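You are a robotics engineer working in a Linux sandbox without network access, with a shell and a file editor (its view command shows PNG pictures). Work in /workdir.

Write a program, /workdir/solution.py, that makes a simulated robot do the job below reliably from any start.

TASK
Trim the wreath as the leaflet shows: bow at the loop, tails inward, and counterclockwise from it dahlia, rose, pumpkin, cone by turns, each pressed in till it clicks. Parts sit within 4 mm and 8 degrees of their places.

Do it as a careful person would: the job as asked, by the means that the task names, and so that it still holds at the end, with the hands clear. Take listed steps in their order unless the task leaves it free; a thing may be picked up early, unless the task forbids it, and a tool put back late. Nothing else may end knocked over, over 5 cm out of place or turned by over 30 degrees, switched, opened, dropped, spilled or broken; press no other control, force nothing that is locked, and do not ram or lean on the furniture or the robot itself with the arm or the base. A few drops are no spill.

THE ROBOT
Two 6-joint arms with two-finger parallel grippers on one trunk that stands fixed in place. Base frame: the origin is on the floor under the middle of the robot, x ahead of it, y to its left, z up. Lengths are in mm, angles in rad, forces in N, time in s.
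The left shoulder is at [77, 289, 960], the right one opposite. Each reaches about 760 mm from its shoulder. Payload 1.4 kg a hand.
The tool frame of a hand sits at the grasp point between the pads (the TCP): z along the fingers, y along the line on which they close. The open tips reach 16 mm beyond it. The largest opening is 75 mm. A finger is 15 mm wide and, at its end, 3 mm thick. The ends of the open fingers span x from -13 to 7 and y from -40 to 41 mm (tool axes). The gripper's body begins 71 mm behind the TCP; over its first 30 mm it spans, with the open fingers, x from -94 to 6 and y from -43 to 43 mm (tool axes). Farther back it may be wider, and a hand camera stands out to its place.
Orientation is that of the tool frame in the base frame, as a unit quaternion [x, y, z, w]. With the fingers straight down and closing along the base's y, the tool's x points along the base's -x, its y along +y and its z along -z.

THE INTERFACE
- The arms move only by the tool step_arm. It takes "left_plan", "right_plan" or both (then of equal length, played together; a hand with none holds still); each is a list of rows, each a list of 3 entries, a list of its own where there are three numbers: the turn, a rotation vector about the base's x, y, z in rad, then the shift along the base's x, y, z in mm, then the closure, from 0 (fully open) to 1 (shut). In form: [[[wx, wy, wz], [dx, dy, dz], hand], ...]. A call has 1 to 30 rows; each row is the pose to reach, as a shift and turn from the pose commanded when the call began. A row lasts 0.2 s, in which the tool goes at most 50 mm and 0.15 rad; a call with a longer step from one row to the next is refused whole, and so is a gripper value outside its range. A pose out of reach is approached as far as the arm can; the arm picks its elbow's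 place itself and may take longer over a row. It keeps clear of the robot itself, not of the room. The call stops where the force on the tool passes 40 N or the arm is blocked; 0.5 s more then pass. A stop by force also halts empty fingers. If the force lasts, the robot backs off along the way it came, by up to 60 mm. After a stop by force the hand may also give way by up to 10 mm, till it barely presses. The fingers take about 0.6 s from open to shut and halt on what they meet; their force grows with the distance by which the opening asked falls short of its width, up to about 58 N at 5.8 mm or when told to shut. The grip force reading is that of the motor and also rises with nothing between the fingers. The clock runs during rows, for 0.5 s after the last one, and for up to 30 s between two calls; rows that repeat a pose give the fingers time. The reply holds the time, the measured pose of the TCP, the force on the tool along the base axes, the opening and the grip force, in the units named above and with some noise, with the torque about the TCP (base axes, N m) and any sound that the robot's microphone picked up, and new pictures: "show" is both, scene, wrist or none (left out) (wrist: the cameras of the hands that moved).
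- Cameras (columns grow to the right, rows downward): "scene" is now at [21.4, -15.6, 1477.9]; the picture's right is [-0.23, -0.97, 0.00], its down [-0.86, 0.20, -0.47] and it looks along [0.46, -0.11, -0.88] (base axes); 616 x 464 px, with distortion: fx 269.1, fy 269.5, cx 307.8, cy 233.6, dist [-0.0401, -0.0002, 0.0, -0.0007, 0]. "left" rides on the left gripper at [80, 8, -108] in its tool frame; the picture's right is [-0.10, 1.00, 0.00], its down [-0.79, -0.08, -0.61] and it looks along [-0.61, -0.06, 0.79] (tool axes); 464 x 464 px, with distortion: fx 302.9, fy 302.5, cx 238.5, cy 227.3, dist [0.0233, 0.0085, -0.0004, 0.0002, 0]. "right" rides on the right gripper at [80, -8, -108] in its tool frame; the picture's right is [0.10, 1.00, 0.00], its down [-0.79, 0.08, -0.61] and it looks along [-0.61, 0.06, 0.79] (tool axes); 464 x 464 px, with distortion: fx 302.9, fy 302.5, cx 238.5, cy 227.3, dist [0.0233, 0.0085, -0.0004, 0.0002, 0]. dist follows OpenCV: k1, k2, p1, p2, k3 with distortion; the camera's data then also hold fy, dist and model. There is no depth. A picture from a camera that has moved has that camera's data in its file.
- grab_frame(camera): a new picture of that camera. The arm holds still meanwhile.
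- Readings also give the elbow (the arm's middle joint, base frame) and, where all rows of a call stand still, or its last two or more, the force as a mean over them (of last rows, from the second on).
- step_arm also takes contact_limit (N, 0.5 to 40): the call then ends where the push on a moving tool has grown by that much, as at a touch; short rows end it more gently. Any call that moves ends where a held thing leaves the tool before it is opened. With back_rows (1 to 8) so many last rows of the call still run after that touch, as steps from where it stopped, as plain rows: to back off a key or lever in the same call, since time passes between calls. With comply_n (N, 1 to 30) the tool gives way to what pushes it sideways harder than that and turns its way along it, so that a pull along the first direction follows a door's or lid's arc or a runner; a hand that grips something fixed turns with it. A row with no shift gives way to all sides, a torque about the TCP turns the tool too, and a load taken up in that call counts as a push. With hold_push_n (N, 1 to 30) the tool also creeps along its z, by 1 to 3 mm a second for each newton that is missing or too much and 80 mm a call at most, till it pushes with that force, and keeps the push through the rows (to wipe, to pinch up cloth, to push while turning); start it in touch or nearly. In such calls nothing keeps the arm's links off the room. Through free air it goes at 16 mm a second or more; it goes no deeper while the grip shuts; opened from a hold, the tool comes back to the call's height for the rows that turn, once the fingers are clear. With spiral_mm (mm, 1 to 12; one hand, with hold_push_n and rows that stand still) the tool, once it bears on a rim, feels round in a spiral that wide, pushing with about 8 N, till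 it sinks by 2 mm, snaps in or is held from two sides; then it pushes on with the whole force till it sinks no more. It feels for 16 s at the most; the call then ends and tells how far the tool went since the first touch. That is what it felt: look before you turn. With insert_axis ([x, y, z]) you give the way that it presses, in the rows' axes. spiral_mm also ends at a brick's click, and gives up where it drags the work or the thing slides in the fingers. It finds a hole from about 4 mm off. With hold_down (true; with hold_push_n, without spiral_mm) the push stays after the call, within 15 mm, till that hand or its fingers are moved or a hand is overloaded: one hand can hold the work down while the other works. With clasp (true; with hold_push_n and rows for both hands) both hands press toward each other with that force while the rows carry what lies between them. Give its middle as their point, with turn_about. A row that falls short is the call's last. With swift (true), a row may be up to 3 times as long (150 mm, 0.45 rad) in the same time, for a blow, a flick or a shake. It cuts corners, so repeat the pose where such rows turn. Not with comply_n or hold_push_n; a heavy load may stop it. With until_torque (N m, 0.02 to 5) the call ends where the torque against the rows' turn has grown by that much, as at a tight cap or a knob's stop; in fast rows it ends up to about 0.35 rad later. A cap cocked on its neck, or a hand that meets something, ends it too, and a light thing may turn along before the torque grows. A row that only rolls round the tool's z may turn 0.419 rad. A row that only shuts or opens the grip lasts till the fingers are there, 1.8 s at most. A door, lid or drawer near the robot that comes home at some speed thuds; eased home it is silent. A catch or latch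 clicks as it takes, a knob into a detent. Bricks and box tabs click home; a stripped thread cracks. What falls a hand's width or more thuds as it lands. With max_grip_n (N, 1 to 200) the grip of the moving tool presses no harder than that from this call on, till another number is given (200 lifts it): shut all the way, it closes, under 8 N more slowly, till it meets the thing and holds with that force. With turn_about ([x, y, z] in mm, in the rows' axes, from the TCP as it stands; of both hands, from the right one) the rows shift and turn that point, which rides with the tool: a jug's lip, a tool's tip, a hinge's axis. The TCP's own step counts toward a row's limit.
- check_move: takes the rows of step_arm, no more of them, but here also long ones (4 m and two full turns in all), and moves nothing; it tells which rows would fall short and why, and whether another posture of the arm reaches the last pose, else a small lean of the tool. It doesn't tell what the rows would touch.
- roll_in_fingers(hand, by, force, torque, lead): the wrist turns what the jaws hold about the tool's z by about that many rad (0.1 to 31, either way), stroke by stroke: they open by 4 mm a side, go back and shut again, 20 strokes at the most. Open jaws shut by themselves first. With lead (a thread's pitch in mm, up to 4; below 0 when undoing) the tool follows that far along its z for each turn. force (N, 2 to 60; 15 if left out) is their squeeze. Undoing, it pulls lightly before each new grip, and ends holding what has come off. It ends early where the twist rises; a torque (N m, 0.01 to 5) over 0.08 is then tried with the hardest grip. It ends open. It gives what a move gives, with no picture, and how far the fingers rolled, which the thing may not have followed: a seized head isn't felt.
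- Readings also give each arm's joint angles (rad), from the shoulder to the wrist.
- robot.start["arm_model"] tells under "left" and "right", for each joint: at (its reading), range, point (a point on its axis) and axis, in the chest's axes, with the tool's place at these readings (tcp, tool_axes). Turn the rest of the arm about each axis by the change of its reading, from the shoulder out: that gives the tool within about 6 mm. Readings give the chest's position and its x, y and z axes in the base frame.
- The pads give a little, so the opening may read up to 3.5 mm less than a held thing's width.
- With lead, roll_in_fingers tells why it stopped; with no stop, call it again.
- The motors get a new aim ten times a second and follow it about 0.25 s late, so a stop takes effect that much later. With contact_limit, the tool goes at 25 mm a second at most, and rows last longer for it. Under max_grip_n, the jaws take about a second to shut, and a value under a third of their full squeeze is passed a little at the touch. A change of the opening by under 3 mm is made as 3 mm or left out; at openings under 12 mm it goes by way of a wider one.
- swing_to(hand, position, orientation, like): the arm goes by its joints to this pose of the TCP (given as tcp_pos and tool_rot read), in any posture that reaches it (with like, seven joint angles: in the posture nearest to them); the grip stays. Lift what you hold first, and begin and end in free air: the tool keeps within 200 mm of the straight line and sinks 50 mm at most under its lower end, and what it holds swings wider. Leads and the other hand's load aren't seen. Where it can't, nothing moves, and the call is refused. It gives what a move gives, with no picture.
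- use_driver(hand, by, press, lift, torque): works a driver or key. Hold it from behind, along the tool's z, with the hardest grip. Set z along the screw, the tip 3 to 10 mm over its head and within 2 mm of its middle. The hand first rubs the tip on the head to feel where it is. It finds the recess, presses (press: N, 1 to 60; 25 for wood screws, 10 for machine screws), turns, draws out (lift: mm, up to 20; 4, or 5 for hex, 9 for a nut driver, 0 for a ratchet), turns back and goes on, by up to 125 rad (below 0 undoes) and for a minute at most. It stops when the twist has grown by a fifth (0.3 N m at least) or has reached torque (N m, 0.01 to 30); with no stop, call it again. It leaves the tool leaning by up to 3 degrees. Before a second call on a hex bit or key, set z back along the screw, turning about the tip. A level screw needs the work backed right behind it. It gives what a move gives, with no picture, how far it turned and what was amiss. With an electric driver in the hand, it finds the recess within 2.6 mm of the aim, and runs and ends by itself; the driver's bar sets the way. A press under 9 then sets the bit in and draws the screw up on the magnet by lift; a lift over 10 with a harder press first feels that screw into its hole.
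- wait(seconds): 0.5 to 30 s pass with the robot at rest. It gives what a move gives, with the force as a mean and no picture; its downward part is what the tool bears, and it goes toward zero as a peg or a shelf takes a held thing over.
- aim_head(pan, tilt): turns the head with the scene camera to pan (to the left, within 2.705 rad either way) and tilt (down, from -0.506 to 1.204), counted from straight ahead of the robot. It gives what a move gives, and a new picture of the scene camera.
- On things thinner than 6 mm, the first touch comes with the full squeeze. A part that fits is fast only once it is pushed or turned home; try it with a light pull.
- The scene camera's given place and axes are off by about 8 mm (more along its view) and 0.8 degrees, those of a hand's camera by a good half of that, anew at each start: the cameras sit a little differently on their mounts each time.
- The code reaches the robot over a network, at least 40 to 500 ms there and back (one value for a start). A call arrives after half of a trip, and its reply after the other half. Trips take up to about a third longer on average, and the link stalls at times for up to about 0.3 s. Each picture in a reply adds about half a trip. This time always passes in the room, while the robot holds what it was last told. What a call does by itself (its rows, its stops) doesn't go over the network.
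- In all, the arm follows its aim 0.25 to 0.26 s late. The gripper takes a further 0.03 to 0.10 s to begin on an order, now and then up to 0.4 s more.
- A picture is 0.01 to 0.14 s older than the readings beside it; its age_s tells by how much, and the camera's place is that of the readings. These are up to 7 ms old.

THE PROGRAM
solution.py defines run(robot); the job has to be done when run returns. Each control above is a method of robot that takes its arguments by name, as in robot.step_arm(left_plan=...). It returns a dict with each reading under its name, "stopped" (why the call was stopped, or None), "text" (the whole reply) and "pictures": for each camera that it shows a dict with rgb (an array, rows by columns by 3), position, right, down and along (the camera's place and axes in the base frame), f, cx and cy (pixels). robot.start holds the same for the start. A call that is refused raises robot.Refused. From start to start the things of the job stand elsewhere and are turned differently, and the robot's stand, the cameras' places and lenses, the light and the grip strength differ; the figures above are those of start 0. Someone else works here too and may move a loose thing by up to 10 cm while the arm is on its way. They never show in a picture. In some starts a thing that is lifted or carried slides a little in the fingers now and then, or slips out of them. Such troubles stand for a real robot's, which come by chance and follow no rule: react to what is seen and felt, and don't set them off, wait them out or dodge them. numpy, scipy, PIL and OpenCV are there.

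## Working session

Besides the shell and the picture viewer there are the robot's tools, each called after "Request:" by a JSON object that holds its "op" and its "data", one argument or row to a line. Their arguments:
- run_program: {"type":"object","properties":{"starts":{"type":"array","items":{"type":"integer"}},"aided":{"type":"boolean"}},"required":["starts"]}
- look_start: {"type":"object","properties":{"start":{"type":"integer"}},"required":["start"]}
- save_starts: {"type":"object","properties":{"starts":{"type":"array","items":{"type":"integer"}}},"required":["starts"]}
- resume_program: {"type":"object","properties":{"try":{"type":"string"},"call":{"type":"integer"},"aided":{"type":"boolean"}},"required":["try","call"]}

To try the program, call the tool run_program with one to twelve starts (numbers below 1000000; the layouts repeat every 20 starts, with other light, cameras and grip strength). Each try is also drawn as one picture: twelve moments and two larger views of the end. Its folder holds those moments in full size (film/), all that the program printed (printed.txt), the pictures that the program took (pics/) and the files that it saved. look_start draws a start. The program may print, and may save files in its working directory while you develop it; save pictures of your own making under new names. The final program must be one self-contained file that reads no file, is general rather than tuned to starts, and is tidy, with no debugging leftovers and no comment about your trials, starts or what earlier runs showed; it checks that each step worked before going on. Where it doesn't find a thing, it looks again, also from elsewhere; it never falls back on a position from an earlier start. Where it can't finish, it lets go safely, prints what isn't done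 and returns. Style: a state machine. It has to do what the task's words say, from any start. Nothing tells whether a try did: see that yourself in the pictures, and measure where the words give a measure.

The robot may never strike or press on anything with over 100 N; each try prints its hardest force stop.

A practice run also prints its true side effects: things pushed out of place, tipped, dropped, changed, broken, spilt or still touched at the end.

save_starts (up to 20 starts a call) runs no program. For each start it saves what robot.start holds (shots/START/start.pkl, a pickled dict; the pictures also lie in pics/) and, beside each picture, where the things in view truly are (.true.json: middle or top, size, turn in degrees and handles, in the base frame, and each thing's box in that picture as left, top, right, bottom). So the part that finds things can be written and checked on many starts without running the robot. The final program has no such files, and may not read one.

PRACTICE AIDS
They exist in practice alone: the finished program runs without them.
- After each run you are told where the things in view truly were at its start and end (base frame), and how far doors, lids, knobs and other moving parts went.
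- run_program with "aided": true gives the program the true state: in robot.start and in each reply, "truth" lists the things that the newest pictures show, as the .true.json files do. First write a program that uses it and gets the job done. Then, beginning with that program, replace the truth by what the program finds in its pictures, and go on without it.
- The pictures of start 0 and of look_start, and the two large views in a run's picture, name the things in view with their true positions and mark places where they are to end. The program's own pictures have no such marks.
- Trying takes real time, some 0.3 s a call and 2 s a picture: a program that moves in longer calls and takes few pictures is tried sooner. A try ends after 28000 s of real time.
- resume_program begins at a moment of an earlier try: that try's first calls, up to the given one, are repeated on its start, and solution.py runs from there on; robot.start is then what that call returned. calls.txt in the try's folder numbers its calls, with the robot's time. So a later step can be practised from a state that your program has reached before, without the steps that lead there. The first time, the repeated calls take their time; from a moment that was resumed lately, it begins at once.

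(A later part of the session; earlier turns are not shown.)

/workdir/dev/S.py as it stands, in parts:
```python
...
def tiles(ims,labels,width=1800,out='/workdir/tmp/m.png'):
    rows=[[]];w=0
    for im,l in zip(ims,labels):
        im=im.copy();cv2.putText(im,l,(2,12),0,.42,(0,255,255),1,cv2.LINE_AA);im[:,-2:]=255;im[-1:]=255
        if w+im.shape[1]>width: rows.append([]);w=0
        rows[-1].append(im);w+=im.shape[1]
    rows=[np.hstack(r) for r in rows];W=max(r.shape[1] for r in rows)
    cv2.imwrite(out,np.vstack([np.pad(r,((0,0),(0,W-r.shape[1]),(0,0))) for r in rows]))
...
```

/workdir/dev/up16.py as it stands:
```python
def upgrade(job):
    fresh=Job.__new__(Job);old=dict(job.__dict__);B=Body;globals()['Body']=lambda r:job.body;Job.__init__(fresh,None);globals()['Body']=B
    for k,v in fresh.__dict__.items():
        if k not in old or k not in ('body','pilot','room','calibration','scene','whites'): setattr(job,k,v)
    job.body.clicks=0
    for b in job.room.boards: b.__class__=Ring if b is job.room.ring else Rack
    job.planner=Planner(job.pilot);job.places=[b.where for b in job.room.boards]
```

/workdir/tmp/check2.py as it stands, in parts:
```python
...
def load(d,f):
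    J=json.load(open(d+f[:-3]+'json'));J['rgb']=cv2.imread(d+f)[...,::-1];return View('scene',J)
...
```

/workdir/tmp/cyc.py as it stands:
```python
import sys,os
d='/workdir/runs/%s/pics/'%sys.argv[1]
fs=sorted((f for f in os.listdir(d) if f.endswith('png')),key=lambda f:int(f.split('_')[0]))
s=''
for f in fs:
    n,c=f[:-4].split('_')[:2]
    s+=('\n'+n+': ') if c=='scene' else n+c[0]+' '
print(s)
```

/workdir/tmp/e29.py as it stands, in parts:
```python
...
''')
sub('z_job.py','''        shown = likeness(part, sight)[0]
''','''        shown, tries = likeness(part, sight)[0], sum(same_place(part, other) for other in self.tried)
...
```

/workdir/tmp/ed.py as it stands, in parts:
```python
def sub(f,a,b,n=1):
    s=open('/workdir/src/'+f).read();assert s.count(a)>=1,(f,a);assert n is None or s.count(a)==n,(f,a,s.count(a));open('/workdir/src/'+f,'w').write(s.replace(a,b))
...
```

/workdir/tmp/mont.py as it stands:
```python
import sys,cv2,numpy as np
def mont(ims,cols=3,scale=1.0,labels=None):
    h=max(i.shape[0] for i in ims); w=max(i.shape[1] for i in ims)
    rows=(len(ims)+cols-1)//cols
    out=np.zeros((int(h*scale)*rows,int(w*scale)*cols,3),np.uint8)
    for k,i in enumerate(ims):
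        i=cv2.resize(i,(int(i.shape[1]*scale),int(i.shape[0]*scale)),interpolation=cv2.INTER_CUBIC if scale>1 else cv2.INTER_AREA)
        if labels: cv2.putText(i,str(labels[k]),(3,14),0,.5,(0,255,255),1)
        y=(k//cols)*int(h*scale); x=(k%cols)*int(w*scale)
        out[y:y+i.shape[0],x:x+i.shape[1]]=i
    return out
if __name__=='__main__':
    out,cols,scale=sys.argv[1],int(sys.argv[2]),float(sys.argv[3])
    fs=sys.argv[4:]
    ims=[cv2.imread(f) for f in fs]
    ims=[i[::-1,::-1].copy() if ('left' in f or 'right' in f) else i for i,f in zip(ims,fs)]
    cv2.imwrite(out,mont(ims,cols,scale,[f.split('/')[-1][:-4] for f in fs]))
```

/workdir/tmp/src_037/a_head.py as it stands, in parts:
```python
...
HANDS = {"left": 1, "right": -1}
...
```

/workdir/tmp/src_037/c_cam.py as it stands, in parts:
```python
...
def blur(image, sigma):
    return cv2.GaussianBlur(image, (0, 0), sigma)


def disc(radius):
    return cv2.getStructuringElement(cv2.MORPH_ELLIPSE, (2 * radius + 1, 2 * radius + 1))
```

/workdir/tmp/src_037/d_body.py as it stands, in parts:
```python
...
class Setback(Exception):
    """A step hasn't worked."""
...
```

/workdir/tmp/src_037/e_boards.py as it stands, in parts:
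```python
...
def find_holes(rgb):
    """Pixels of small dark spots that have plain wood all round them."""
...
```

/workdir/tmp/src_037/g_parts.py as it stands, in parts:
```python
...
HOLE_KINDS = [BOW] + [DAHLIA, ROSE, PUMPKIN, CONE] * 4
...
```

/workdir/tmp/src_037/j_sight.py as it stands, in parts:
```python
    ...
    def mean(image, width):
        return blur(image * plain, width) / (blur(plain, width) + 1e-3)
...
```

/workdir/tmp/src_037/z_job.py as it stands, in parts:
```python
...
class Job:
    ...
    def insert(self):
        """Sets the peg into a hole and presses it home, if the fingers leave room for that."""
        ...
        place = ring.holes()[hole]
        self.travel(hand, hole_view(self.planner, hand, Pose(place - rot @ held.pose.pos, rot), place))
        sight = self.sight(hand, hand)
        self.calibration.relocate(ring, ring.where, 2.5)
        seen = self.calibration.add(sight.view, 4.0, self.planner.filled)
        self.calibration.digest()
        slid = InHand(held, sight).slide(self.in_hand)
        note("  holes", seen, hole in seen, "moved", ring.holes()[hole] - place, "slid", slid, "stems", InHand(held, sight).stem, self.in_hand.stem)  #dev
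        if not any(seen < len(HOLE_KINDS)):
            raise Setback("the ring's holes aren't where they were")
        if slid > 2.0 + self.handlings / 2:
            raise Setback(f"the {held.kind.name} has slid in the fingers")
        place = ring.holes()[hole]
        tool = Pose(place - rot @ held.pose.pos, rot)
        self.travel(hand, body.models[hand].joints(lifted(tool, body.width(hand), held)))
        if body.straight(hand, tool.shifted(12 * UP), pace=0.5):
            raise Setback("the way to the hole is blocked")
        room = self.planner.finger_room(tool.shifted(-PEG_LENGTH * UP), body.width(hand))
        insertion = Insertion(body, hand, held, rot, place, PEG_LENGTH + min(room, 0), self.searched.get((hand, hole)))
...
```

```bash
cd /workdir; python3 tmp/cyc.py 037_start233; cat src/e_boards.py
```

```text
000: 000l 000r 
006: 011l 016l 022l 027l 032l 037l 042l 047l 053l 061r 066r 071r 076r 082r 087r 092r 096r 101r 
106: 111r 117r 124r 139r 144l 152r 
170: 174r 180r 186r 203r 209l 217r 
237: 241r 247r 253r 266r 271l 279r 
295: 299l 304l 310l 315l 330l 334r 342l 
359: 363l 368l 374l 391l 396r 405l 
409: 414l 419r 426l 
432: 436l 441r 448l 
454: 459l 464r 472l 
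478: 483l 488r 496l 
501: 505l 511r 519l 
523: 527l 532r 539l 
551: 555l 561l 568l 583l 588r 595l 
599: 604l 609r 616l 
621: 625l 630r 637l 
642: 646l 651r 658l 
663: 667l 672r 679l 
684: 688l 693r 700l 
720: 724l 730l 735l 747l 752r 761l 
781: 786l 791l 797l 811l 816r 824l 
843: 847r 852r 
857: 861l 866l 872l 888l 894r 902l 
923: 927r 931r 935r 940r 945r 958r 962l 968l 975r 
993: 997r 1002r 1007r 1013r 1029r 1034l 1059l 1065r 1091r 1097l 1104r 
1121: 1125r 1130r 1136r 1150r 1155l 1162r 
1182: 1186l 1191l 1197l 1209l 1214r 1223l 
1228: 1232l 1237r 1244l 
1249: 1253l 1258r 1266l 
1272: 1276l 1281r 1288l 
1293: 1297l 1302r 1310l 
1315: 1320l 1325r 1334l 
1338: 1342l 1348r 1358l 
1369: 1373r 1378r 1384r 1388r 1395l 1409l 1414r 1421l 
1425: 1429l 1435r 1444l 
1449: 1453l 1457r 1464l 
1469: 1473l 1477r 1484l 
1489: 1494l 1499r 1506l 
1512: 1516l 1520r 1526l 
1531: 1535l 1539r 1545l 
1557: 1562r 1567r 1572r 1585r 1590l 1615l 1620r 1645r 1650l 1658r 
1692: 1696r 1701r 1706r 1711r 1718r 1733r 1738l 1745r 
1760: 1764r 1769r 1774r 1789r 1795l 1817l 1822r 1826r 1833l 
1837: 1841l 1846r 1850r 1857l 
1861: 1866l 1871r 1875r 1882l 
1886: 1890l 1895r 1899r 1906l 
1910: 1914l 1919r 1923r 1930l 
1934: 1938l 1943r 1947r 1954l 
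1966: 1970l 1976l 1982l 1997l 2001r 2027r 2032l 2039r 
2055: 2059l 2065l 2071l 
2076: 2080r 2085r 
2090: 2094l 2100l 
2105: 2109l 2115l 2123r 2140r 2146l 2171l 2176r 2199r 2204l 2211r 
2228: 2233l 2238l 2244l 
2248: 2252l 2257l 2262l 
2266: 2270l 2275l 2280l 
2285: 2290l 2294l 2298l 2303l 2309l 2325l 2330r 2357r 2361l 2385l 2390r 2397l 
2411: 
# ---------------------------------------------------------------- ring, racks and calibration

RING_INNER, RING_OUTER = 94.0, 166.0
RACK_HALF = np.array([147.0, 67.0])
RACK_DEPTH = 12.0


@dataclass(eq=False)
class Board:
    """A flat wooden thing with a known pattern of holes; where is its x, y and yaw."""
    where: np.ndarray

    def pose(self, where=None):
        where = self.where if where is None else where
        return Pose(np.r_[where[:2], BOARD_Z], axis_turn(2, where[2]))

    def holes(self, where=None):
        return self.pose(where).place(lift(self.PATTERN, 0.0))


class Ring(Board):
    """The wreath: its loop lies on its x axis, and its holes count counterclockwise from there."""
    PATTERN = axis_turn(2, rad(np.r_[0, np.linspace(31, 329, 16)]))[:, :2, 0] * np.r_[130, [142, 118] * 8][:, None]

    @staticmethod
    def outline(xy):
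        return np.abs(norm(xy) - (RING_INNER + RING_OUTER) / 2) - (RING_OUTER - RING_INNER) / 2


class Rack(Board):
    PATTERN = np.array(list(itertools.product([-120.0, -40.0, 40.0, 120.0], [-40.0, 40.0])))

    @staticmethod
    def outline(xy):
        return box_distance(xy, RACK_HALF)


def find_holes(rgb):
    """Pixels of small dark spots that have plain wood all round them."""
    image = blur(rgb.astype(np.float32), 0.7)
    red = image[..., 0]
    dark = red < 0.6 * cv2.morphologyEx(red, cv2.MORPH_CLOSE, disc(15))
    count, labels, stats, _ = cv2.connectedComponentsWithStats(dark.astype(np.uint8))
    found = []
    for label in range(1, count):
        x, y, w, h, area = stats[label]
        if area < 4 or max(w, h) > 36 or min(x, y) < 4 or x + w > rgb.shape[1] - 4 or y + h > rgb.shape[0] - 4:
            continue
        window = np.s_[y - 4:y + h + 4, x - 4:x + w + 4]
        spot = (labels[window] == label).astype(np.uint8)
        r, g, b = image[window][cv2.dilate(spot, disc(4)) > cv2.dilate(spot, disc(2))].T
        level = np.median(r)
        wooden = np.mean((r > 1.25 * b) & (r > 1.06 * g) & (r < 1.5 * g))
        if wooden < 0.9 or np.percentile(r, 8) < 0.78 * level or red[window][spot > 0].min() > 0.55 * level:
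            continue
        weight = np.clip((0.9 - red[window] / level) / 0.4, 0, 1) * cv2.dilate(spot, disc(1))
        rows, columns = np.mgrid[window]
        found.append(np.array([(weight * columns).sum(), (weight * rows).sum()]) / weight.sum())
    return np.array(found).reshape(-1, 2)


def pair_up(spots, expected, slopes):
    """Pairs spots with expected pixels that may be off together, by slopes @ unit noise.

    Returns the evidence over the best rival pairing, the spots' and the pixels' indices.
    """
    count = len(expected)
    flat = slopes.reshape(2 * count, -1)
    start = flat @ flat.T + np.diag(0.35 ** 2 + 0.03 ** 2 * (flat ** 2).sum(1))

    def evidence(mean, cover):
        blocks = cover.reshape(count, 2, count, 2)[np.arange(count), :, np.arange(count)] + 1e-6 * np.eye(2)
        miss = spots[:, None] - mean.reshape(-1, 2)
        square = np.einsum("sni,nij,snj->sn", miss, np.linalg.inv(blocks), miss)
        return np.where(square < 16, 10.0 - 0.5 * np.log(np.linalg.det(blocks)) - square / 2, -np.inf)

    found = {frozenset(): 0.0}
    for seed in map(tuple, np.argwhere(evidence(expected, start) > -6)):
        if any(seed in pairs for pairs in found):
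            continue
        mean, cover, pairs, total = expected.ravel(), start, [], 0.0
        gains, pair = evidence(mean, cover), seed
        while not pairs or gains[pair] > 0:
            total += gains[pair]
            pairs.append(pair)
            rows = slice(2 * pair[1], 2 * pair[1] + 2)
            gain = cover[:, rows] @ np.linalg.inv(cover[rows, rows])
            mean, cover = mean + gain @ (spots[pair[0]] - mean[rows]), cover - gain @ cover[rows]
            gains = evidence(mean, cover)
            gains[[spot for spot, _ in pairs]] = gains[:, [hole for _, hole in pairs]] = -np.inf
            pair = np.unravel_index(gains.argmax(), gains.shape)
        found[frozenset(pairs)] = total
    best = max(found, key=found.get)
    rival = max(total for pairs, total in found.items() if not pairs & best)
    return (found[best] - rival, *np.array(sorted(best), int).reshape(-1, 2).T)


class Calibration:
    """Fits the errors of both arms and the boards' places to the holes and fingertips seen."""
    WOBBLE = rad([0.06, 0.06, 0.06, 0.09, 0.12, 0.09])
    BOARD_SPREAD, SHARED_SPREAD = [7.0, 7.0, rad(1.5)], [8.0, 8.0, 0.0]

    def __init__(self, models, boards):
        self.models = models
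        self.boards = boards
        size = len(ArmModel.PRIOR)
        self.slots = {hand: np.arange(size) + size * i for i, hand in enumerate(HANDS)}
        self.board_slots = 2 * size + np.arange(3 * len(boards))
        for model in models.values():
            model.errors = ArmModel.PRIOR.copy()
        self.mean = self._state()
        shared = np.tile(np.diag(self.SHARED_SPREAD) ** 2, (len(boards), len(boards)))
        self.prior = self.doubt = block_diag(np.diag(ArmModel.SPREAD ** 2), np.diag(ArmModel.SPREAD ** 2),
                                             np.diag(self.BOARD_SPREAD * len(boards)) ** 2 + shared)
        self.sightings = []

    def _state(self):
        return np.concatenate([self.models[hand].errors for hand in HANDS] + [board.where for board in self.boards])

    def holes(self, nudge=0.0):
        places = (self._state()[self.board_slots] + nudge).reshape(-1, 3)
        return np.concatenate([board.holes(where) for board, where in zip(self.boards, places)])

    def _expect(self, view, fingertips=False):
        """Pixels of all holes (or the fingertips), and their slopes by the state and by this pose's wobble."""
        model = self.models[view.camera]
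        steps = model.SPREAD * 1e-3
        errors = model.errors + np.vstack([np.zeros(len(steps)), np.diag(steps)])
        cameras = model.mount(errors) if fingertips else model.tool(view.q, errors) @ model.mount(errors)
        seen = view.pixels(cameras.local(FINGERTIPS if fingertips else self.holes()))
        slopes = np.zeros(seen.shape[1:] + self.mean.shape)
        slopes[..., self.slots[view.camera]] = np.moveaxis(seen[1:] - seen[0], 0, -1) / steps
        if not fingertips:
            for slot, nudge in zip(self.board_slots, 1e-4 * np.eye(len(self.board_slots))):
                slopes[..., slot] = (view.pixels(cameras[0].local(self.holes(nudge))) - seen[0]) / 1e-4
        return seen[0], slopes, slopes[..., self.slots[view.camera][:6]] * self.WOBBLE

    def match(self, view, needed, covered):
        """Indices and pixels of the uncovered holes that a hand's picture shows; of a rack, three or none."""
        spots = find_holes(view.rgb)
        expected, slopes, wobble = self._expect(view)
        near = np.setdiff1d(np.flatnonzero(view.inside(expected, -60)), list(covered))
        if len(spots) and len(near):
            spread = np.concatenate([slopes @ np.linalg.cholesky(self.doubt), 1.5 * wobble], -1)
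            evidence, mine, theirs = pair_up(spots, expected[near], 1.3 * spread[near])
            if evidence > needed:
                owners = np.repeat(range(len(self.boards)), [len(board.PATTERN) for board in self.boards])[near[theirs]]
                sure = (owners == 0) | (np.bincount(owners)[owners] > 2)
                return near[theirs][sure], spots[mine][sure]
        return np.zeros(0, int), np.zeros((0, 2))

    def add(self, view, needed=12.0, covered=()):
        """Takes in a hand's picture and gives it the best pose; tells which holes it showed."""
        indices, pixels = self.match(view, needed, covered)
        if len(indices):
            self.sightings.append((view, indices, pixels, False))
            self.solve()
        model, q = self.models[view.camera], view.q
        if len(indices):
            expected, _, wobble = self._expect(view)
            wobble = 2.0 * wobble[indices].reshape(-1, 6)
            miss = (pixels - expected[indices]).ravel()
            q = q + 2.0 * self.WOBBLE * np.linalg.solve(wobble.T @ wobble + 0.3 ** 2 * np.eye(6), wobble.T @ miss)
        view.pose = model.tool(q) @ model.mount()
        return indices

    def add_fingertips(self, views):
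        pixels = find_fingertips(views, self.models[views[0].camera].mount())
        if pixels is not None:
            self.sightings.append((views[0], [0, 1], pixels, True))
            self.solve()
        return pixels is not None

    def solve(self):
        for step in range(2):
            normal = np.linalg.inv(self.prior)
            pull = normal @ (self.mean - self._state())
            for view, indices, pixels, fingertips in self.sightings:
                expected, slopes, wobble = (values[indices].reshape(2 * len(indices), -1)
                                            for values in self._expect(view, fingertips))
                noise = (0.7 if fingertips else 0.3) ** 2 * np.eye(len(wobble)) + wobble @ wobble.T
                white = np.linalg.inv(np.linalg.cholesky(noise))
                miss, slopes = white @ (pixels.ravel() - expected[:, 0]), white @ slopes
                trust = 1 / (1 + (miss / 4) ** 2) if step else np.ones(len(miss))
                normal += slopes.T @ (slopes * trust[:, None])
                pull += slopes.T @ (miss * trust)
            self.doubt = np.linalg.inv(normal)
            state = self._state() + self.doubt @ pull
            for hand in HANDS:
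                self.models[hand].errors = state[self.slots[hand]]
            for board, where in zip(self.boards, state[self.board_slots].reshape(-1, 3)):
                board.where = where

    def digest(self):
        """Folds the pictures so far into the prior; the boards may creep a little from here on."""
        self.doubt[self.board_slots, self.board_slots] += np.array([0.4, 0.4, rad(0.15)] * len(self.boards)) ** 2
        self.mean, self.prior, self.sightings = self._state(), self.doubt, []

    def relocate(self, board, where, doubt):
        """A board may have been moved and is now about there."""
        self.digest()
        slots = self.board_slots.reshape(-1, 3)[self.boards.index(board)]
        self.doubt[slots, slots] += np.square([doubt, doubt, doubt / RING_OUTER])
        board.where = self.mean[slots] = where


FINGERTIPS = np.array([[4.7, -38.7, 16.0], [4.7, 38.7, 16.0]])


def find_fingertips(views, mount):
    """Pixels of the open fingers' ends, from pictures in which only the background changes."""
    image = blur(np.max([view.rgb.max(2) for view in views], 0).astype(np.float32), 0.6)
    found = []
    for tip in FINGERTIPS:
        near, root = views[0].pixels(mount.local([tip, tip + [0.0, 3.0 * np.sign(tip[1]), -20.0]]))
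        along = unit(near - root)
        steps = np.arange(-28.0, 28.0, 0.25)
        grid = near + steps[:, None, None] * along + steps[None, :, None] * [along[1], -along[0]]
        patch = sample(image, grid)
        dark = (patch < np.percentile(patch, [3, 50]).mean()).astype(np.uint8)
        _, labels = cv2.connectedComponents(dark)
        finger = labels == np.bincount(labels[0][dark[0] > 0], minlength=1).argmax()
        end = np.flatnonzero(finger.any(1)).max()
        if not dark[0].any() or end > len(steps) - 8:
            return None
        found.append(grid[max(end - 8, 0):end + 1][finger[max(end - 8, 0):end + 1]].mean(0))
    span, expected = np.diff(found, axis=0)[0], np.diff(views[0].pixels(mount.local(FINGERTIPS)), axis=0)[0]
    return np.array(found) if norm(span - expected) < 0.09 * norm(expected) else None
```

```bash
cd /workdir; cat src/k_eyes.py | sed -n '/def hole_view/,/^def [a-gi-z]/p'; python3 - <<'E'
import sys;sys.path.insert(0,'/workdir/dev')
from S import *
d='/workdir/runs/037_start233/pics/'
fs='342_left 405_left 426_left 595_left 761_left 1223_left 1244_left 1421_left 1833_left 1857_left 2397_left 2411_scene'.split()
ims=[]
for f in fs:
    im=cv2.imread(d+f+'.png')
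    if 'scene' not in f:
        h=find_holes(im[...,::-1].copy());print(f,len(h))
        for p in h: cv2.circle(im,tuple(int(x) for x in p),9,(255,0,255),1)
        ims.append(im[::-1,::-1].copy())
    else: ims.append(im[:,100:564].copy())
tiles(ims,fs,1900)
E
```

```text
def hole_view(planner, hand, tool, hole):
    """Joint angles near a tool's pose over a hole, from which its camera sees the hole past what it holds."""
    pilot, model = planner.pilot, planner.body.models[hand]
    back, rise, nod = grid_of(np.arange(-40.0, 81.0, 20.0), np.arange(0.0, 41.0, 20.0), rad(np.arange(-40, 41, 10)))
    rot = tool.rot @ axis_turn(1, nod)
    ahead = unit(np.cross(tool.rot[:, 1], UP))
    tools = lifted(Pose(tool.pos - np.outer(back, ahead), rot), planner.body.width(hand), pilot.loads[hand])
    tools = tools.shifted(np.outer(rise, UP))
    q, cameras = model.joints(tools), tools @ model.mount()
    local = cameras.local(hole[None])[:, 0]
    lines = hole + unit(cameras.pos - hole)[:, None] * np.arange(20.0, 140.0, 6.0)[:, None]
    gaps = np.minimum(sphere_gaps(lines, np.zeros(lines.shape[1]), *pilot.spheres(hand, q)),
                      parts_distance(planner.placed(), lines).min(1))
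    costs = norm(q - model.joints(tool)) + 2 * (1 - unit(cameras.pos - hole)[:, 2]) + 3 * np.clip(1 - gaps / 14, 0, 1)
    costs += 20 * np.maximum(np.abs(local[:, :2]).max(1) / np.maximum(local[:, 2], 1) - 0.55, 0)
    return q[np.where((joint_room(q) > 0) & (pilot.air(hand, q) > 2), costs, np.inf).argmin()]
342_left 6
405_left 5
426_left 4
595_left 3
761_left 13
1223_left 4
1244_left 5
1421_left 6
1833_left 7
1857_left 6
2397_left 10
```

View /workdir/tmp/m.png

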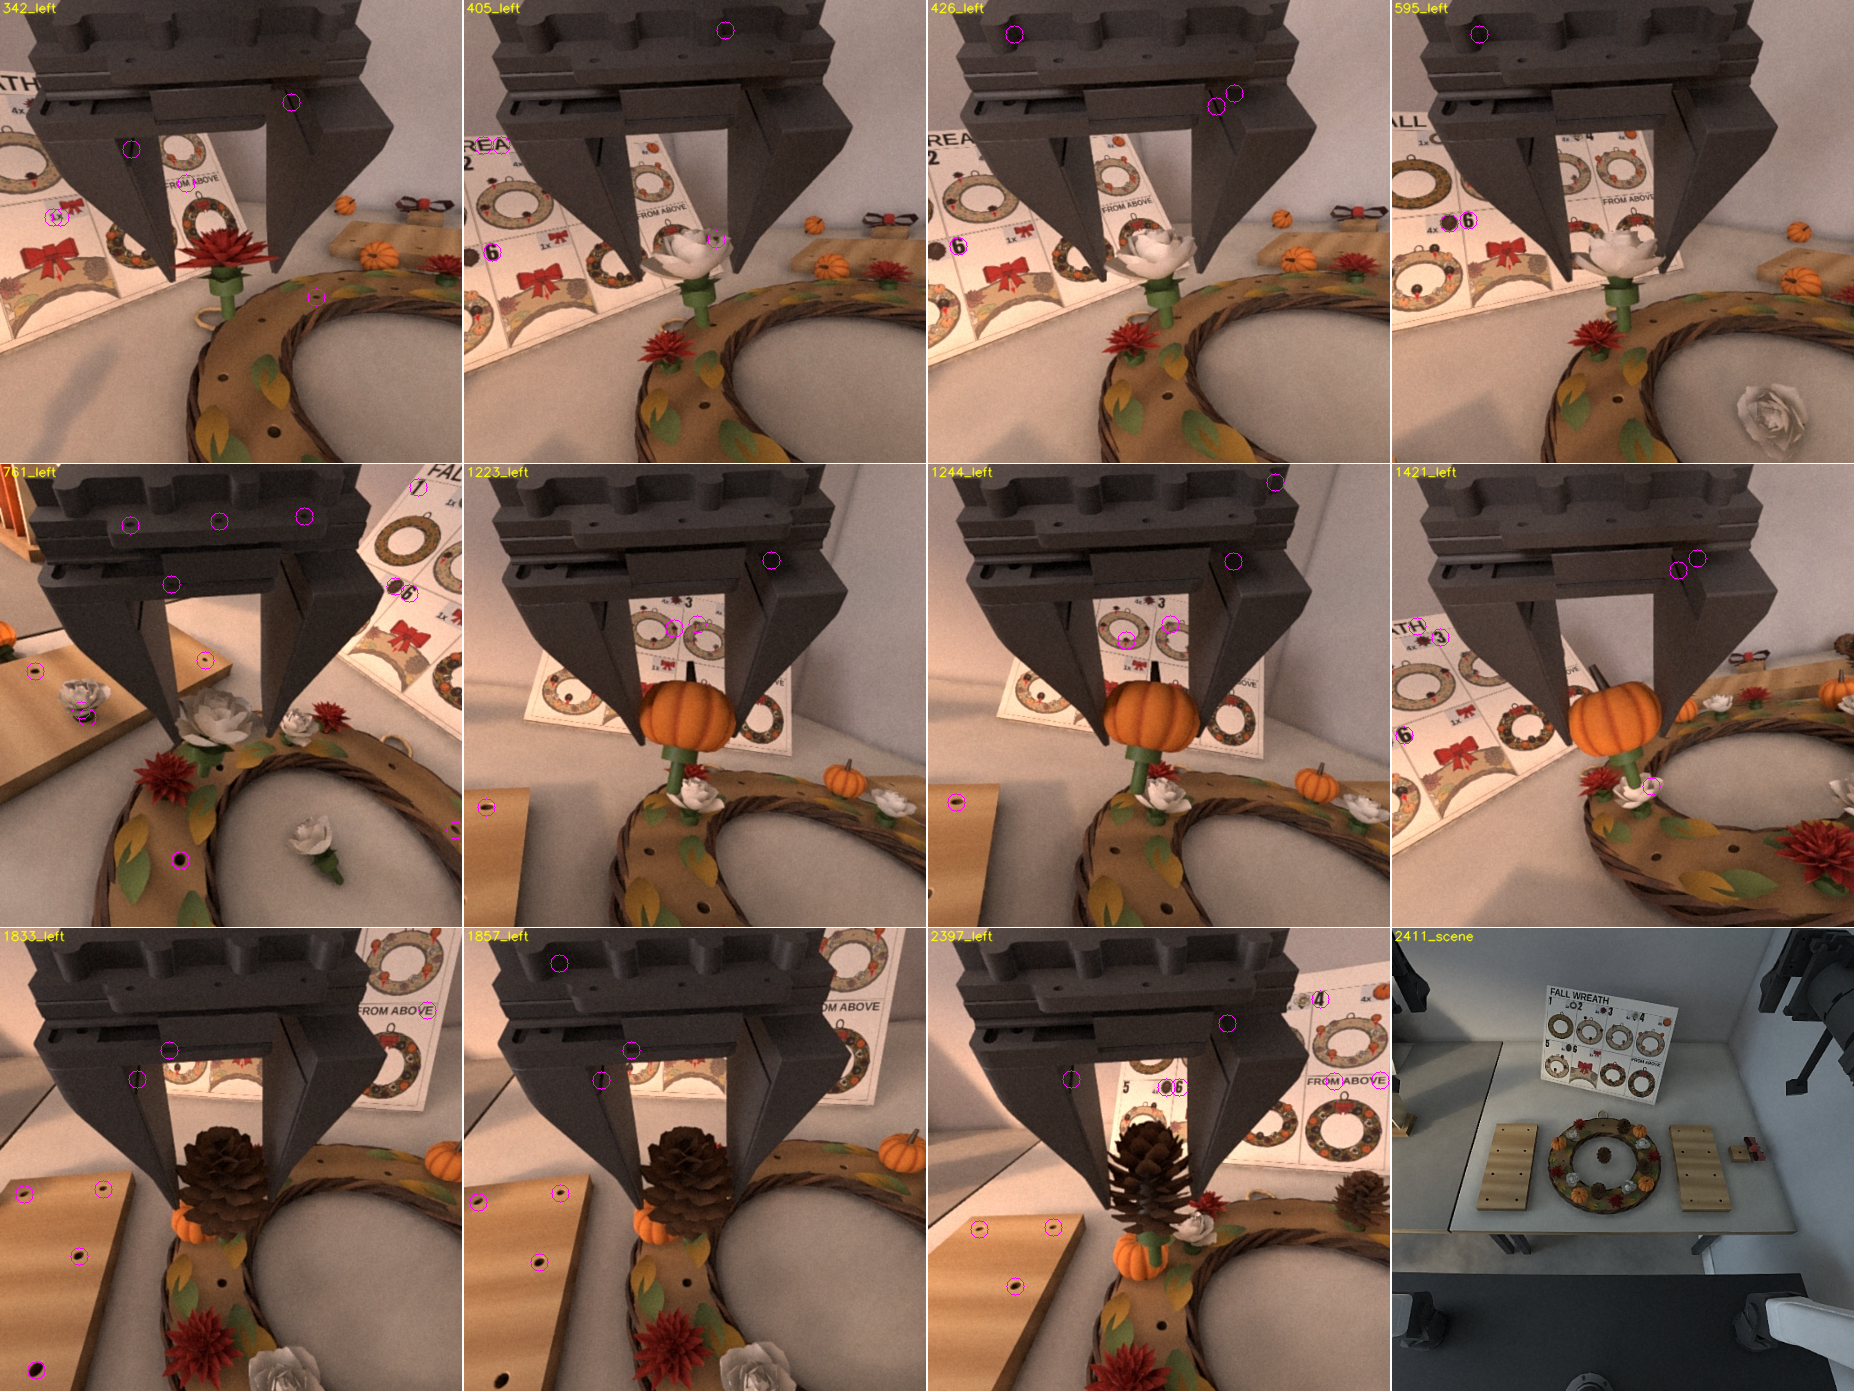

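```bash
cd /workdir; grep -n "find_holes" src/*.py; cat > tmp/w1.py <<'E'
import sys;sys.path.insert(0,'/workdir/dev')
from S import *
from multiprocessing import Pool
def spots(rgb):
    image = blur(rgb.astype(np.float32), 0.7);red = image[..., 0]
    dark = red < 0.6 * cv2.morphologyEx(red, cv2.MORPH_CLOSE, disc(15))
    count, labels, stats, _ = cv2.connectedComponentsWithStats(dark.astype(np.uint8));out=[]
    some=image[::4,::4].reshape(-1,3)+1;cast=np.median(some/some[:,1:2],0)
    for label in range(1, count):
        x, y, w, h, area = stats[label]
        if area < 4 or max(w, h) > 36 or min(x, y) < 4 or x + w > rgb.shape[1] - 4 or y + h > rgb.shape[0] - 4: continue
        window = np.s_[y - 4:y + h + 4, x - 4:x + w + 4];spot = (labels[window] == label).astype(np.uint8)
        px=image[window][cv2.dilate(spot, disc(4)) > cv2.dilate(spot, disc(2))];r=px[:,0];level=np.median(r)
        if np.percentile(r, 8) < 0.78 * level or red[window][spot > 0].min() > 0.55 * level: continue
        out.append((x+w/2,y+h/2,px))
    return cast,out
def one(a):
    run,hand=a;d='/workdir/runs/%s/pics/'%run
    fs=sorted((f for f in os.listdir(d) if f.endswith(hand+'.png')),key=lambda f:int(f.split('_')[0]))[1:]
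    fs=fs[:9:2]+fs[9::6]
    return a,[(f,*spots(cv2.imread(d+f)[...,::-1].copy())) for f in fs]
runs=[os.path.basename(r) for p in ('028','029','034','037') for r in sorted(glob.glob('/workdir/runs/%s_*'%p))]
R=Pool(2).map(one,[(r,h) for r in runs for h in HANDS]);pickle.dump(R,open('/workdir/tmp/w1.pk','wb'))
E
time python3 tmp/w1.py; cat > tmp/w2.py <<'E'
import pickle,numpy as np
R=pickle.load(open('/workdir/tmp/w1.pk','rb'))
old=lambda r,g,b:np.mean((r > 1.25 * b) & (r > 1.06 * g) & (r < 1.5 * g))>=.9
rows=[];allp=[]
for (run,h),P in R:
    c=np.array([p[1] for p in P]);S=[(px,p[1]) for p in P for x,y,px in p[2]]
    m=np.array([np.r_[np.median(px[:,0]/px[:,1])/k[0],np.median(px[:,2]/px[:,1])/k[2],old(*px.T),np.median(px[:,0]/px[:,1])] for px,k in S]);allp.append(m)
    w=(m[:,0]>1.06)&(m[:,0]<1.42)&(m[:,1]<.87)
    rows.append((np.median(c[:,0]),run,h,c[:,0].min(),c[:,0].max(),np.median(c[:,2]),w.sum(),(w&(m[:,2]>0)).sum(),(~w&(m[:,2]>0)).sum(),np.percentile(m[w,3],[5,95]).round(2),np.percentile(m[w,0],[5,95]).round(2)))
rows.sort(key=lambda r:r[0])
for r in rows[:5]+rows[-12:]: print('%.2f %s %s range %.2f-%.2f b/g %.2f woodlike %d ofwhich old %d other old %d raw %s norm %s'%r)
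A=np.concatenate(allp);A=A[A[:,1]<.9]
print(np.histogram(A[:,0],np.arange(.9,2.01,.05)));print(np.histogram(A[A[:,2]>0,0],np.arange(.9,2.01,.05))[0])
E
python3 tmp/w2.py
```

```text
src/e_boards.py:38:def find_holes(rgb):
src/e_boards.py:140:        spots = find_holes(view.rgb)
0.94 034_start216 left range 0.92-0.95 b/g 1.02 woodlike 108 ofwhich old 87 other old 1 raw [1.07 1.26] norm [1.14 1.34]
0.95 028_start126 left range 0.94-0.96 b/g 1.00 woodlike 108 ofwhich old 89 other old 0 raw [1.1  1.19] norm [1.16 1.25]
0.96 037_start223 right range 0.95-0.96 b/g 1.07 woodlike 136 ofwhich old 113 other old 1 raw [1.1 1.2] norm [1.14 1.25]
0.96 028_start134 left range 0.94-0.97 b/g 0.99 woodlike 100 ofwhich old 83 other old 2 raw [1.11 1.21] norm [1.15 1.26]
0.96 037_start224 right range 0.92-0.98 b/g 1.02 woodlike 114 ofwhich old 93 other old 3 raw [1.11 1.23] norm [1.14 1.3 ]
1.06 029_start158 right range 1.04-1.07 b/g 0.94 woodlike 137 ofwhich old 115 other old 3 raw [1.21 1.32] norm [1.14 1.25]
1.06 029_start159 left range 1.05-1.07 b/g 0.98 woodlike 99 ofwhich old 78 other old 0 raw [1.23 1.35] norm [1.15 1.27]
1.06 028_start121 left range 1.03-1.08 b/g 0.94 woodlike 122 ofwhich old 97 other old 0 raw [1.22 1.36] norm [1.14 1.28]
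1.06 034_start157 left range 1.03-1.10 b/g 0.87 woodlike 120 ofwhich old 86 other old 5 raw [1.24 1.49] norm [1.15 1.38]
1.06 028_start130 right range 1.05-1.10 b/g 0.93 woodlike 94 ofwhich old 85 other old 0 raw [1.24 1.39] norm [1.16 1.31]
1.07 037_start239 left range 1.05-1.13 b/g 0.96 woodlike 73 ofwhich old 56 other old 6 raw [1.25 1.44] norm [1.13 1.31]
1.07 028_start128 left range 1.05-1.09 b/g 0.89 woodlike 115 ofwhich old 91 other old 6 raw [1.23 1.42] norm [1.13 1.33]
1.07 037_start222 left range 1.06-1.08 b/g 0.96 woodlike 108 ofwhich old 85 other old 0 raw [1.22 1.41] norm [1.14 1.31]
1.08 029_start147 right range 1.06-1.10 b/g 0.98 woodlike 157 ofwhich old 134 other old 0 raw [1.23 1.34] norm [1.13 1.24]
1.08 034_start140 right range 1.06-1.11 b/g 0.95 woodlike 135 ofwhich old 105 other old 1 raw [1.24 1.43] norm [1.15 1.33]
1.12 029_start142 right range 1.09-1.13 b/g 0.89 woodlike 145 ofwhich old 118 other old 23 raw [1.27 1.42] norm [1.12 1.27]
1.22 037_start233 left range 1.20-1.29 b/g 0.88 woodlike 162 ofwhich old 65 other old 139 raw [1.42 1.61] norm [1.12 1.3 ]
(array([   3,   24,  193,  290, 1165, 2765, 6114,  669,  232,  228,  234,
        128,   77,   44,   66,  175,  185,   68,   16,    8,    5,    5]), array([0.9 , 0.95, 1.  , 1.05, 1.1 , 1.15, 1.2 , 1.25, 1.3 , 1.35, 1.4 ,
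       1.45, 1.5 , 1.55, 1.6 , 1.65, 1.7 , 1.75, 1.8 , 1.85, 1.9 , 1.95,
       2.  ]))
[   0    0    2   16  680 2125 5571  423   67   79   59    4    0    0
    0    0    0    0    0    0    0    0]
real	0m47.665s
user	1m25.918s
sys	0m1.066s
```

```bash
cd /workdir; cat > tmp/e30.py <<'E'
import sys;sys.path.insert(0,'tmp')
from ed import sub
sub('e_boards.py','''    """Pixels of small dark spots that have plain wood all round them."""
    image = blur(rgb.astype(np.float32), 0.7)
''','''    """Pixels of small dark spots that have plain wood all round them; most of a picture is taken to be grey."""
    image = blur(rgb.astype(np.float32), 0.7)
    image /= np.median((image + 1) / (image[..., 1:2] + 1), (0, 1))
''')
E
python3 tmp/e30.py; sed -n 1,112p src/f_room.py; sed -n 138,165p src/f_room.py; grep -n "def table_colour" -A14 src/*.py; ls shots | head -30 | tr '\n' ' '
```

```text
# ---------------------------------------------------------------- the table, from the head's picture

CELL = 2.0
GRID_X, GRID_Y = np.arange(120.0, 1000.0, CELL), np.arange(-760.0, 760.0, CELL)
GRID = np.stack(np.meshgrid(GRID_X, GRID_Y, indexing="ij"), -1)
YAWS = rad(np.arange(-180.0, 180.0))
BLOCK_HALF = np.array([28.0, 28.0, 13.0])
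LEAFLET_WIDTH, LEAFLET_RISE = 420.0, np.array([148.0, 0.0, 265.0])


def lift(xy, z):
    xy = np.asarray(xy, float)
    return np.concatenate([xy, np.full(xy.shape[:-1] + (1,), z)], -1)


def from_above(view, image, z):
    return sample(image, view.project(lift(GRID, z)))


def at_grid(plan, xy):
    return sample(plan, (xy[..., ::-1] - [GRID_Y[0], GRID_X[0]]) / CELL)


def peak(plan):
    index = np.unravel_index(plan.argmax(), plan.shape)
    return GRID[index], plan[index]


def disc_mean(plan, radius):
    kernel = disc(int(radius / CELL)).astype(np.float32)
    return cv2.filter2D(plan.astype(np.float32), -1, kernel / kernel.sum())


def box_distance(local, half):
    beyond = np.abs(local) - half
    return norm(np.maximum(beyond, 0)) + np.minimum(beyond.max(-1), 0)


def in_plan(where, xy):
    """Points of the table's plane in the axes of a thing at (x, y, yaw)."""
    return (xy - where[:2]) @ axis_turn(2, where[2])[:2, :2]


def stencil_fit(plan, outline, size):
    """For every cell, how well a shape there is filled and has an empty border."""
    distance = outline(square_grid(size, CELL))
    body, border = distance < -3, (distance > 5) & (distance < 17)
    return cv2.filter2D(plan.astype(np.float32), -1, body / body.sum() - border / border.sum(),
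                        borderType=cv2.BORDER_CONSTANT)


def square_grid(half, step):
    steps = np.arange(-half, half + step / 2, step)
    return np.stack(np.meshgrid(steps, steps, indexing="ij"), -1)


def fit_dots(dots, pattern, centre, yaws):
    """The x, y and yaw, near a centre, at which a pattern of holes covers most dark dots, and how well it does."""
    shifts = centre + square_grid(12.0, 1.5).reshape(-1, 2)
    scores = at_grid(dots, shifts[:, None, None] + pattern @ np.swapaxes(axis_turn(2, yaws)[:, :2, :2], 1, 2)).mean(-1)
    shift, yaw = np.unravel_index(scores.argmax(), scores.shape)
    return np.r_[shifts[shift], yaws[yaw]], scores.max()


def traced(board, where, before, after):
    """The place in a later picture of a board that stood there in an earlier one."""
    def patch(view, xy):
        return sample(blur(np.log(np.float32(view.rgb) + 10), 0.8), view.project(lift(where[:2] + xy, BOARD_Z)))
    near, shifts = square_grid(200.0, 4.0), square_grid(120.0, 4.0)
    scene, best = patch(after, square_grid(320.0, 4.0)), (np.inf, where)
    for yaw in rad(np.arange(-40.0, 40.1, 2.0)):
        mask = np.float32(board.outline(near @ axis_turn(2, where[2] + yaw)[:2, :2]) < 10)
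        misfit = cv2.matchTemplate(scene, patch(before, near @ axis_turn(2, yaw)[:2, :2]), cv2.TM_SQDIFF, mask=mask)
        if misfit.min() / mask.sum() < best[0]:
            best = (misfit.min() / mask.sum(), where + np.r_[shifts.reshape(-1, 2)[misfit.argmin()], yaw])
    return best[1]


def find_leaflet(view, ring):
    """The middle of the leaflet's foot and its yaw, from the four edges of the slanted sheet."""
    light = np.log(blur(view.rgb.astype(np.float32).mean(2), 0.7) + 5)
    along, across = np.linspace(0.03, 0.97, 16)[:, None], np.array([0.0, LEAFLET_WIDTH, 0.0])
    edges = [((along - 0.5) * across, -unit(LEAFLET_RISE)), ((along - 0.5) * across + LEAFLET_RISE, unit(LEAFLET_RISE)),
             (along * LEAFLET_RISE + across / 2, unit(across)), (along * LEAFLET_RISE - across / 2, -unit(across))]
    feet = ring.where[:2] + np.array(list(itertools.product(np.arange(170.0, 380, 5), np.arange(-220.0, 220, 5))))
    best = (-np.inf, None)
    for yaw in rad(np.arange(-22.0, 22.1, 2)):
        sheets = Pose(lift(feet, TABLE_Z), axis_turn(2, yaw))
        steps = [sample(light, view.project(sheets.place(points - 5 * out)))
                 - sample(light, view.project(sheets.place(points + 5 * out))) for points, out in edges]
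        scores = np.clip(np.concatenate(steps, 1), -0.2, 0.2).mean(1)
        if scores.max() > best[0]:
            best = (scores.max(), np.r_[feet[scores.argmax()], yaw])
    return best[1]


def find_block(top, wood, strip):
    """The place of the bow's block on a strip of the table; where it doesn't show, the bow hides it."""
    red, green, blue = np.moveaxis(top, 2, 0)
    orange = cv2.dilate(np.uint8((green < 0.66 * red) & (blue < 0.7 * green) & (red > 0.55)), disc(3)) > 0
    fits = stencil_fit(wood & strip & ~orange, lambda xy: box_distance(xy, BLOCK_HALF[:2]), 46)
    place, fit = peak(fits * (disc_mean(strip, 24) > 0.95))
    if fit < 0.25:
        place, _ = peak(disc_mean(strip & (green < 0.6 * red) & (blue > 0.75 * green), 40))
    return np.r_[place, 0.0]


def strongest_step(profile, places, allowed):
    change = np.convolve(profile, np.r_[np.ones(6), -np.ones(6)], "same")
    return places[np.where(allowed, change, -np.inf).argmax()]


    top /= np.median(top[middle & plain], 0) if (middle & plain).any() else top.mean()
    red, green, blue = np.moveaxis(top, 2, 0)
    centre, fit = peak(stencil_fit(blue < 0.8 * np.maximum(red, green), Ring.outline, 186))
    dots = np.clip(1 - red / cv2.morphologyEx(red, cv2.MORPH_CLOSE, disc(4)), 0, 0.5)
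    wood = (blue < 0.75 * red) & (green > 0.66 * red) & (green < 0.92 * red) & (red > 0.55)
    return top, wood, blur(dots * (blur(wood.astype(np.float32), 2.0) > 0.45), 0.8), centre if fit > 0.6 else None


def scaled_pose(view):
    """The head camera's pose, moved along its line to the ring till the ring's holes have their true spacing."""
    _, _, dots, centre = table_plans(view)
    if centre is None:
        return view.pose
    scale = max(np.arange(0.92, 1.081, 0.008), key=lambda size: fit_dots(dots, size * Ring.PATTERN, centre, YAWS)[1])
    return view.pose.shifted((1 / scale - 1) * (view.pose.pos - lift(centre, BOARD_Z)))


def find_room(view):
    """Finds the ring, the racks and the table's bounds; None if no ring is in the picture."""
    top, wood, dots, centre = table_plans(view)
    if centre is None:
        return None
    ring = Ring(fit_dots(dots, Ring.PATTERN, centre, YAWS)[0])
    wood &= norm(GRID - ring.where[:2]) > RING_OUTER + 8
    racks = []
    for side in HANDS.values():
        fits = stencil_fit(wood, Rack.outline, 166)
        centre, fit = peak(fits * (np.abs(side * (GRID[..., 1] - ring.where[1]) - 300) < 140))
src/k_eyes.py:3:def table_colour(views, ring):
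src/k_eyes.py-4-    """The colour that the table inside the ring has in these pictures of one camera."""
src/k_eyes.py-5-    points = lift(ring.where[:2] + np.array(list(itertools.product(range(-40, 41, 20), repeat=2))), TABLE_Z)
src/k_eyes.py-6-    colours = []
src/k_eyes.py-7-    for view in views:
src/k_eyes.py-8-        pixels = view.project(points)
src/k_eyes.py-9-        shown = view.inside(pixels, 3) & ((view.camera == "scene") | in_open_view(view.pose.local(points)))
src/k_eyes.py-10-        colours.append(sample(view.rgb, pixels)[shown])
src/k_eyes.py-11-    return np.median(np.vstack(colours), 0)
src/k_eyes.py-12-
src/k_eyes.py-13-
src/k_eyes.py-14-def trued_pose(view, pixels, points):
src/k_eyes.py-15-    """The pose near the given one from which the head's camera shows these points at these pixels."""
src/k_eyes.py-16-    doubt = np.r_[rad([0.8] * 3), [8.0] * 3]
src/k_eyes.py-17-
0 1 10 11 12 13 14 15 16 17 18 19 2 3 4 5 6 7 8 9 
```

```bash
cd /workdir; cat > tmp/e31.py <<'E'
import sys;sys.path.insert(0,'tmp')
from ed import sub
sub('z_job.py','''        if not any(seen < len(HOLE_KINDS)):
            raise Setback("the ring's holes aren't where they were")
''','''        if not any(seen < len(HOLE_KINDS)) and self.handlings < 3:
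            raise Setback("the ring's holes don't show")
''')
E
python3 tmp/e31.py; cat > tmp/w3.py <<'E'
import sys;sys.path.insert(0,'/workdir/dev')
from S import *
R=pickle.load(open('/workdir/tmp/w1.pk','rb'))
old=lambda r,g,b:np.mean((r > 1.25 * b) & (r > 1.06 * g) & (r < 1.5 * g))>=.9
rows=[]
for (run,h),P in R:
    m=np.array([(old(*px.T),old(*(px/p[1]).T),np.median(px[:,0]/px[:,1])/p[1][0]) for p in P for x,y,px in p[2]]);w=m[:,2]>1.1
    rows.append((int((m[:,0]*(1-m[:,1])*w).sum()),int(((1-m[:,0])*m[:,1]).sum()),int((m[:,0]*m[:,1]).sum()),run,h))
print('lost,gained,kept',np.array([r[:3] for r in rows]).sum(0));print(sorted(rows)[-6:]);print(sorted(rows,key=lambda r:r[1])[-4:])
d='/workdir/runs/037_start233/pics/'
fs='342_left 405_left 426_left 595_left 761_left 1223_left 1244_left 1421_left 1833_left 1857_left 2397_left 011_left'.split();ims=[]
for f in fs:
    im=cv2.imread(d+f+'.png');h=find_holes(im[...,::-1].copy())
    for p in h: cv2.circle(im,tuple(int(x) for x in p),9,(255,0,255),1)
    ims.append(im[::-1,::-1].copy())
tiles(ims,fs,1900)
E
python3 tmp/w3.py
```

```text
lost,gained,kept [ 135  148 8888]
[(5, 2, 88, '028_start128', 'left'), (5, 3, 100, '034_start140', 'right'), (5, 4, 81, '034_start157', 'left'), (6, 2, 117, '037_start238', 'right'), (10, 61, 61, '037_start233', 'left'), (11, 0, 102, '034_start157', 'right')]
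[(4, 4, 97, '037_start239', 'right'), (0, 7, 81, '034_start169', 'left'), (1, 7, 113, '037_start223', 'right'), (10, 61, 61, '037_start233', 'left')]
```

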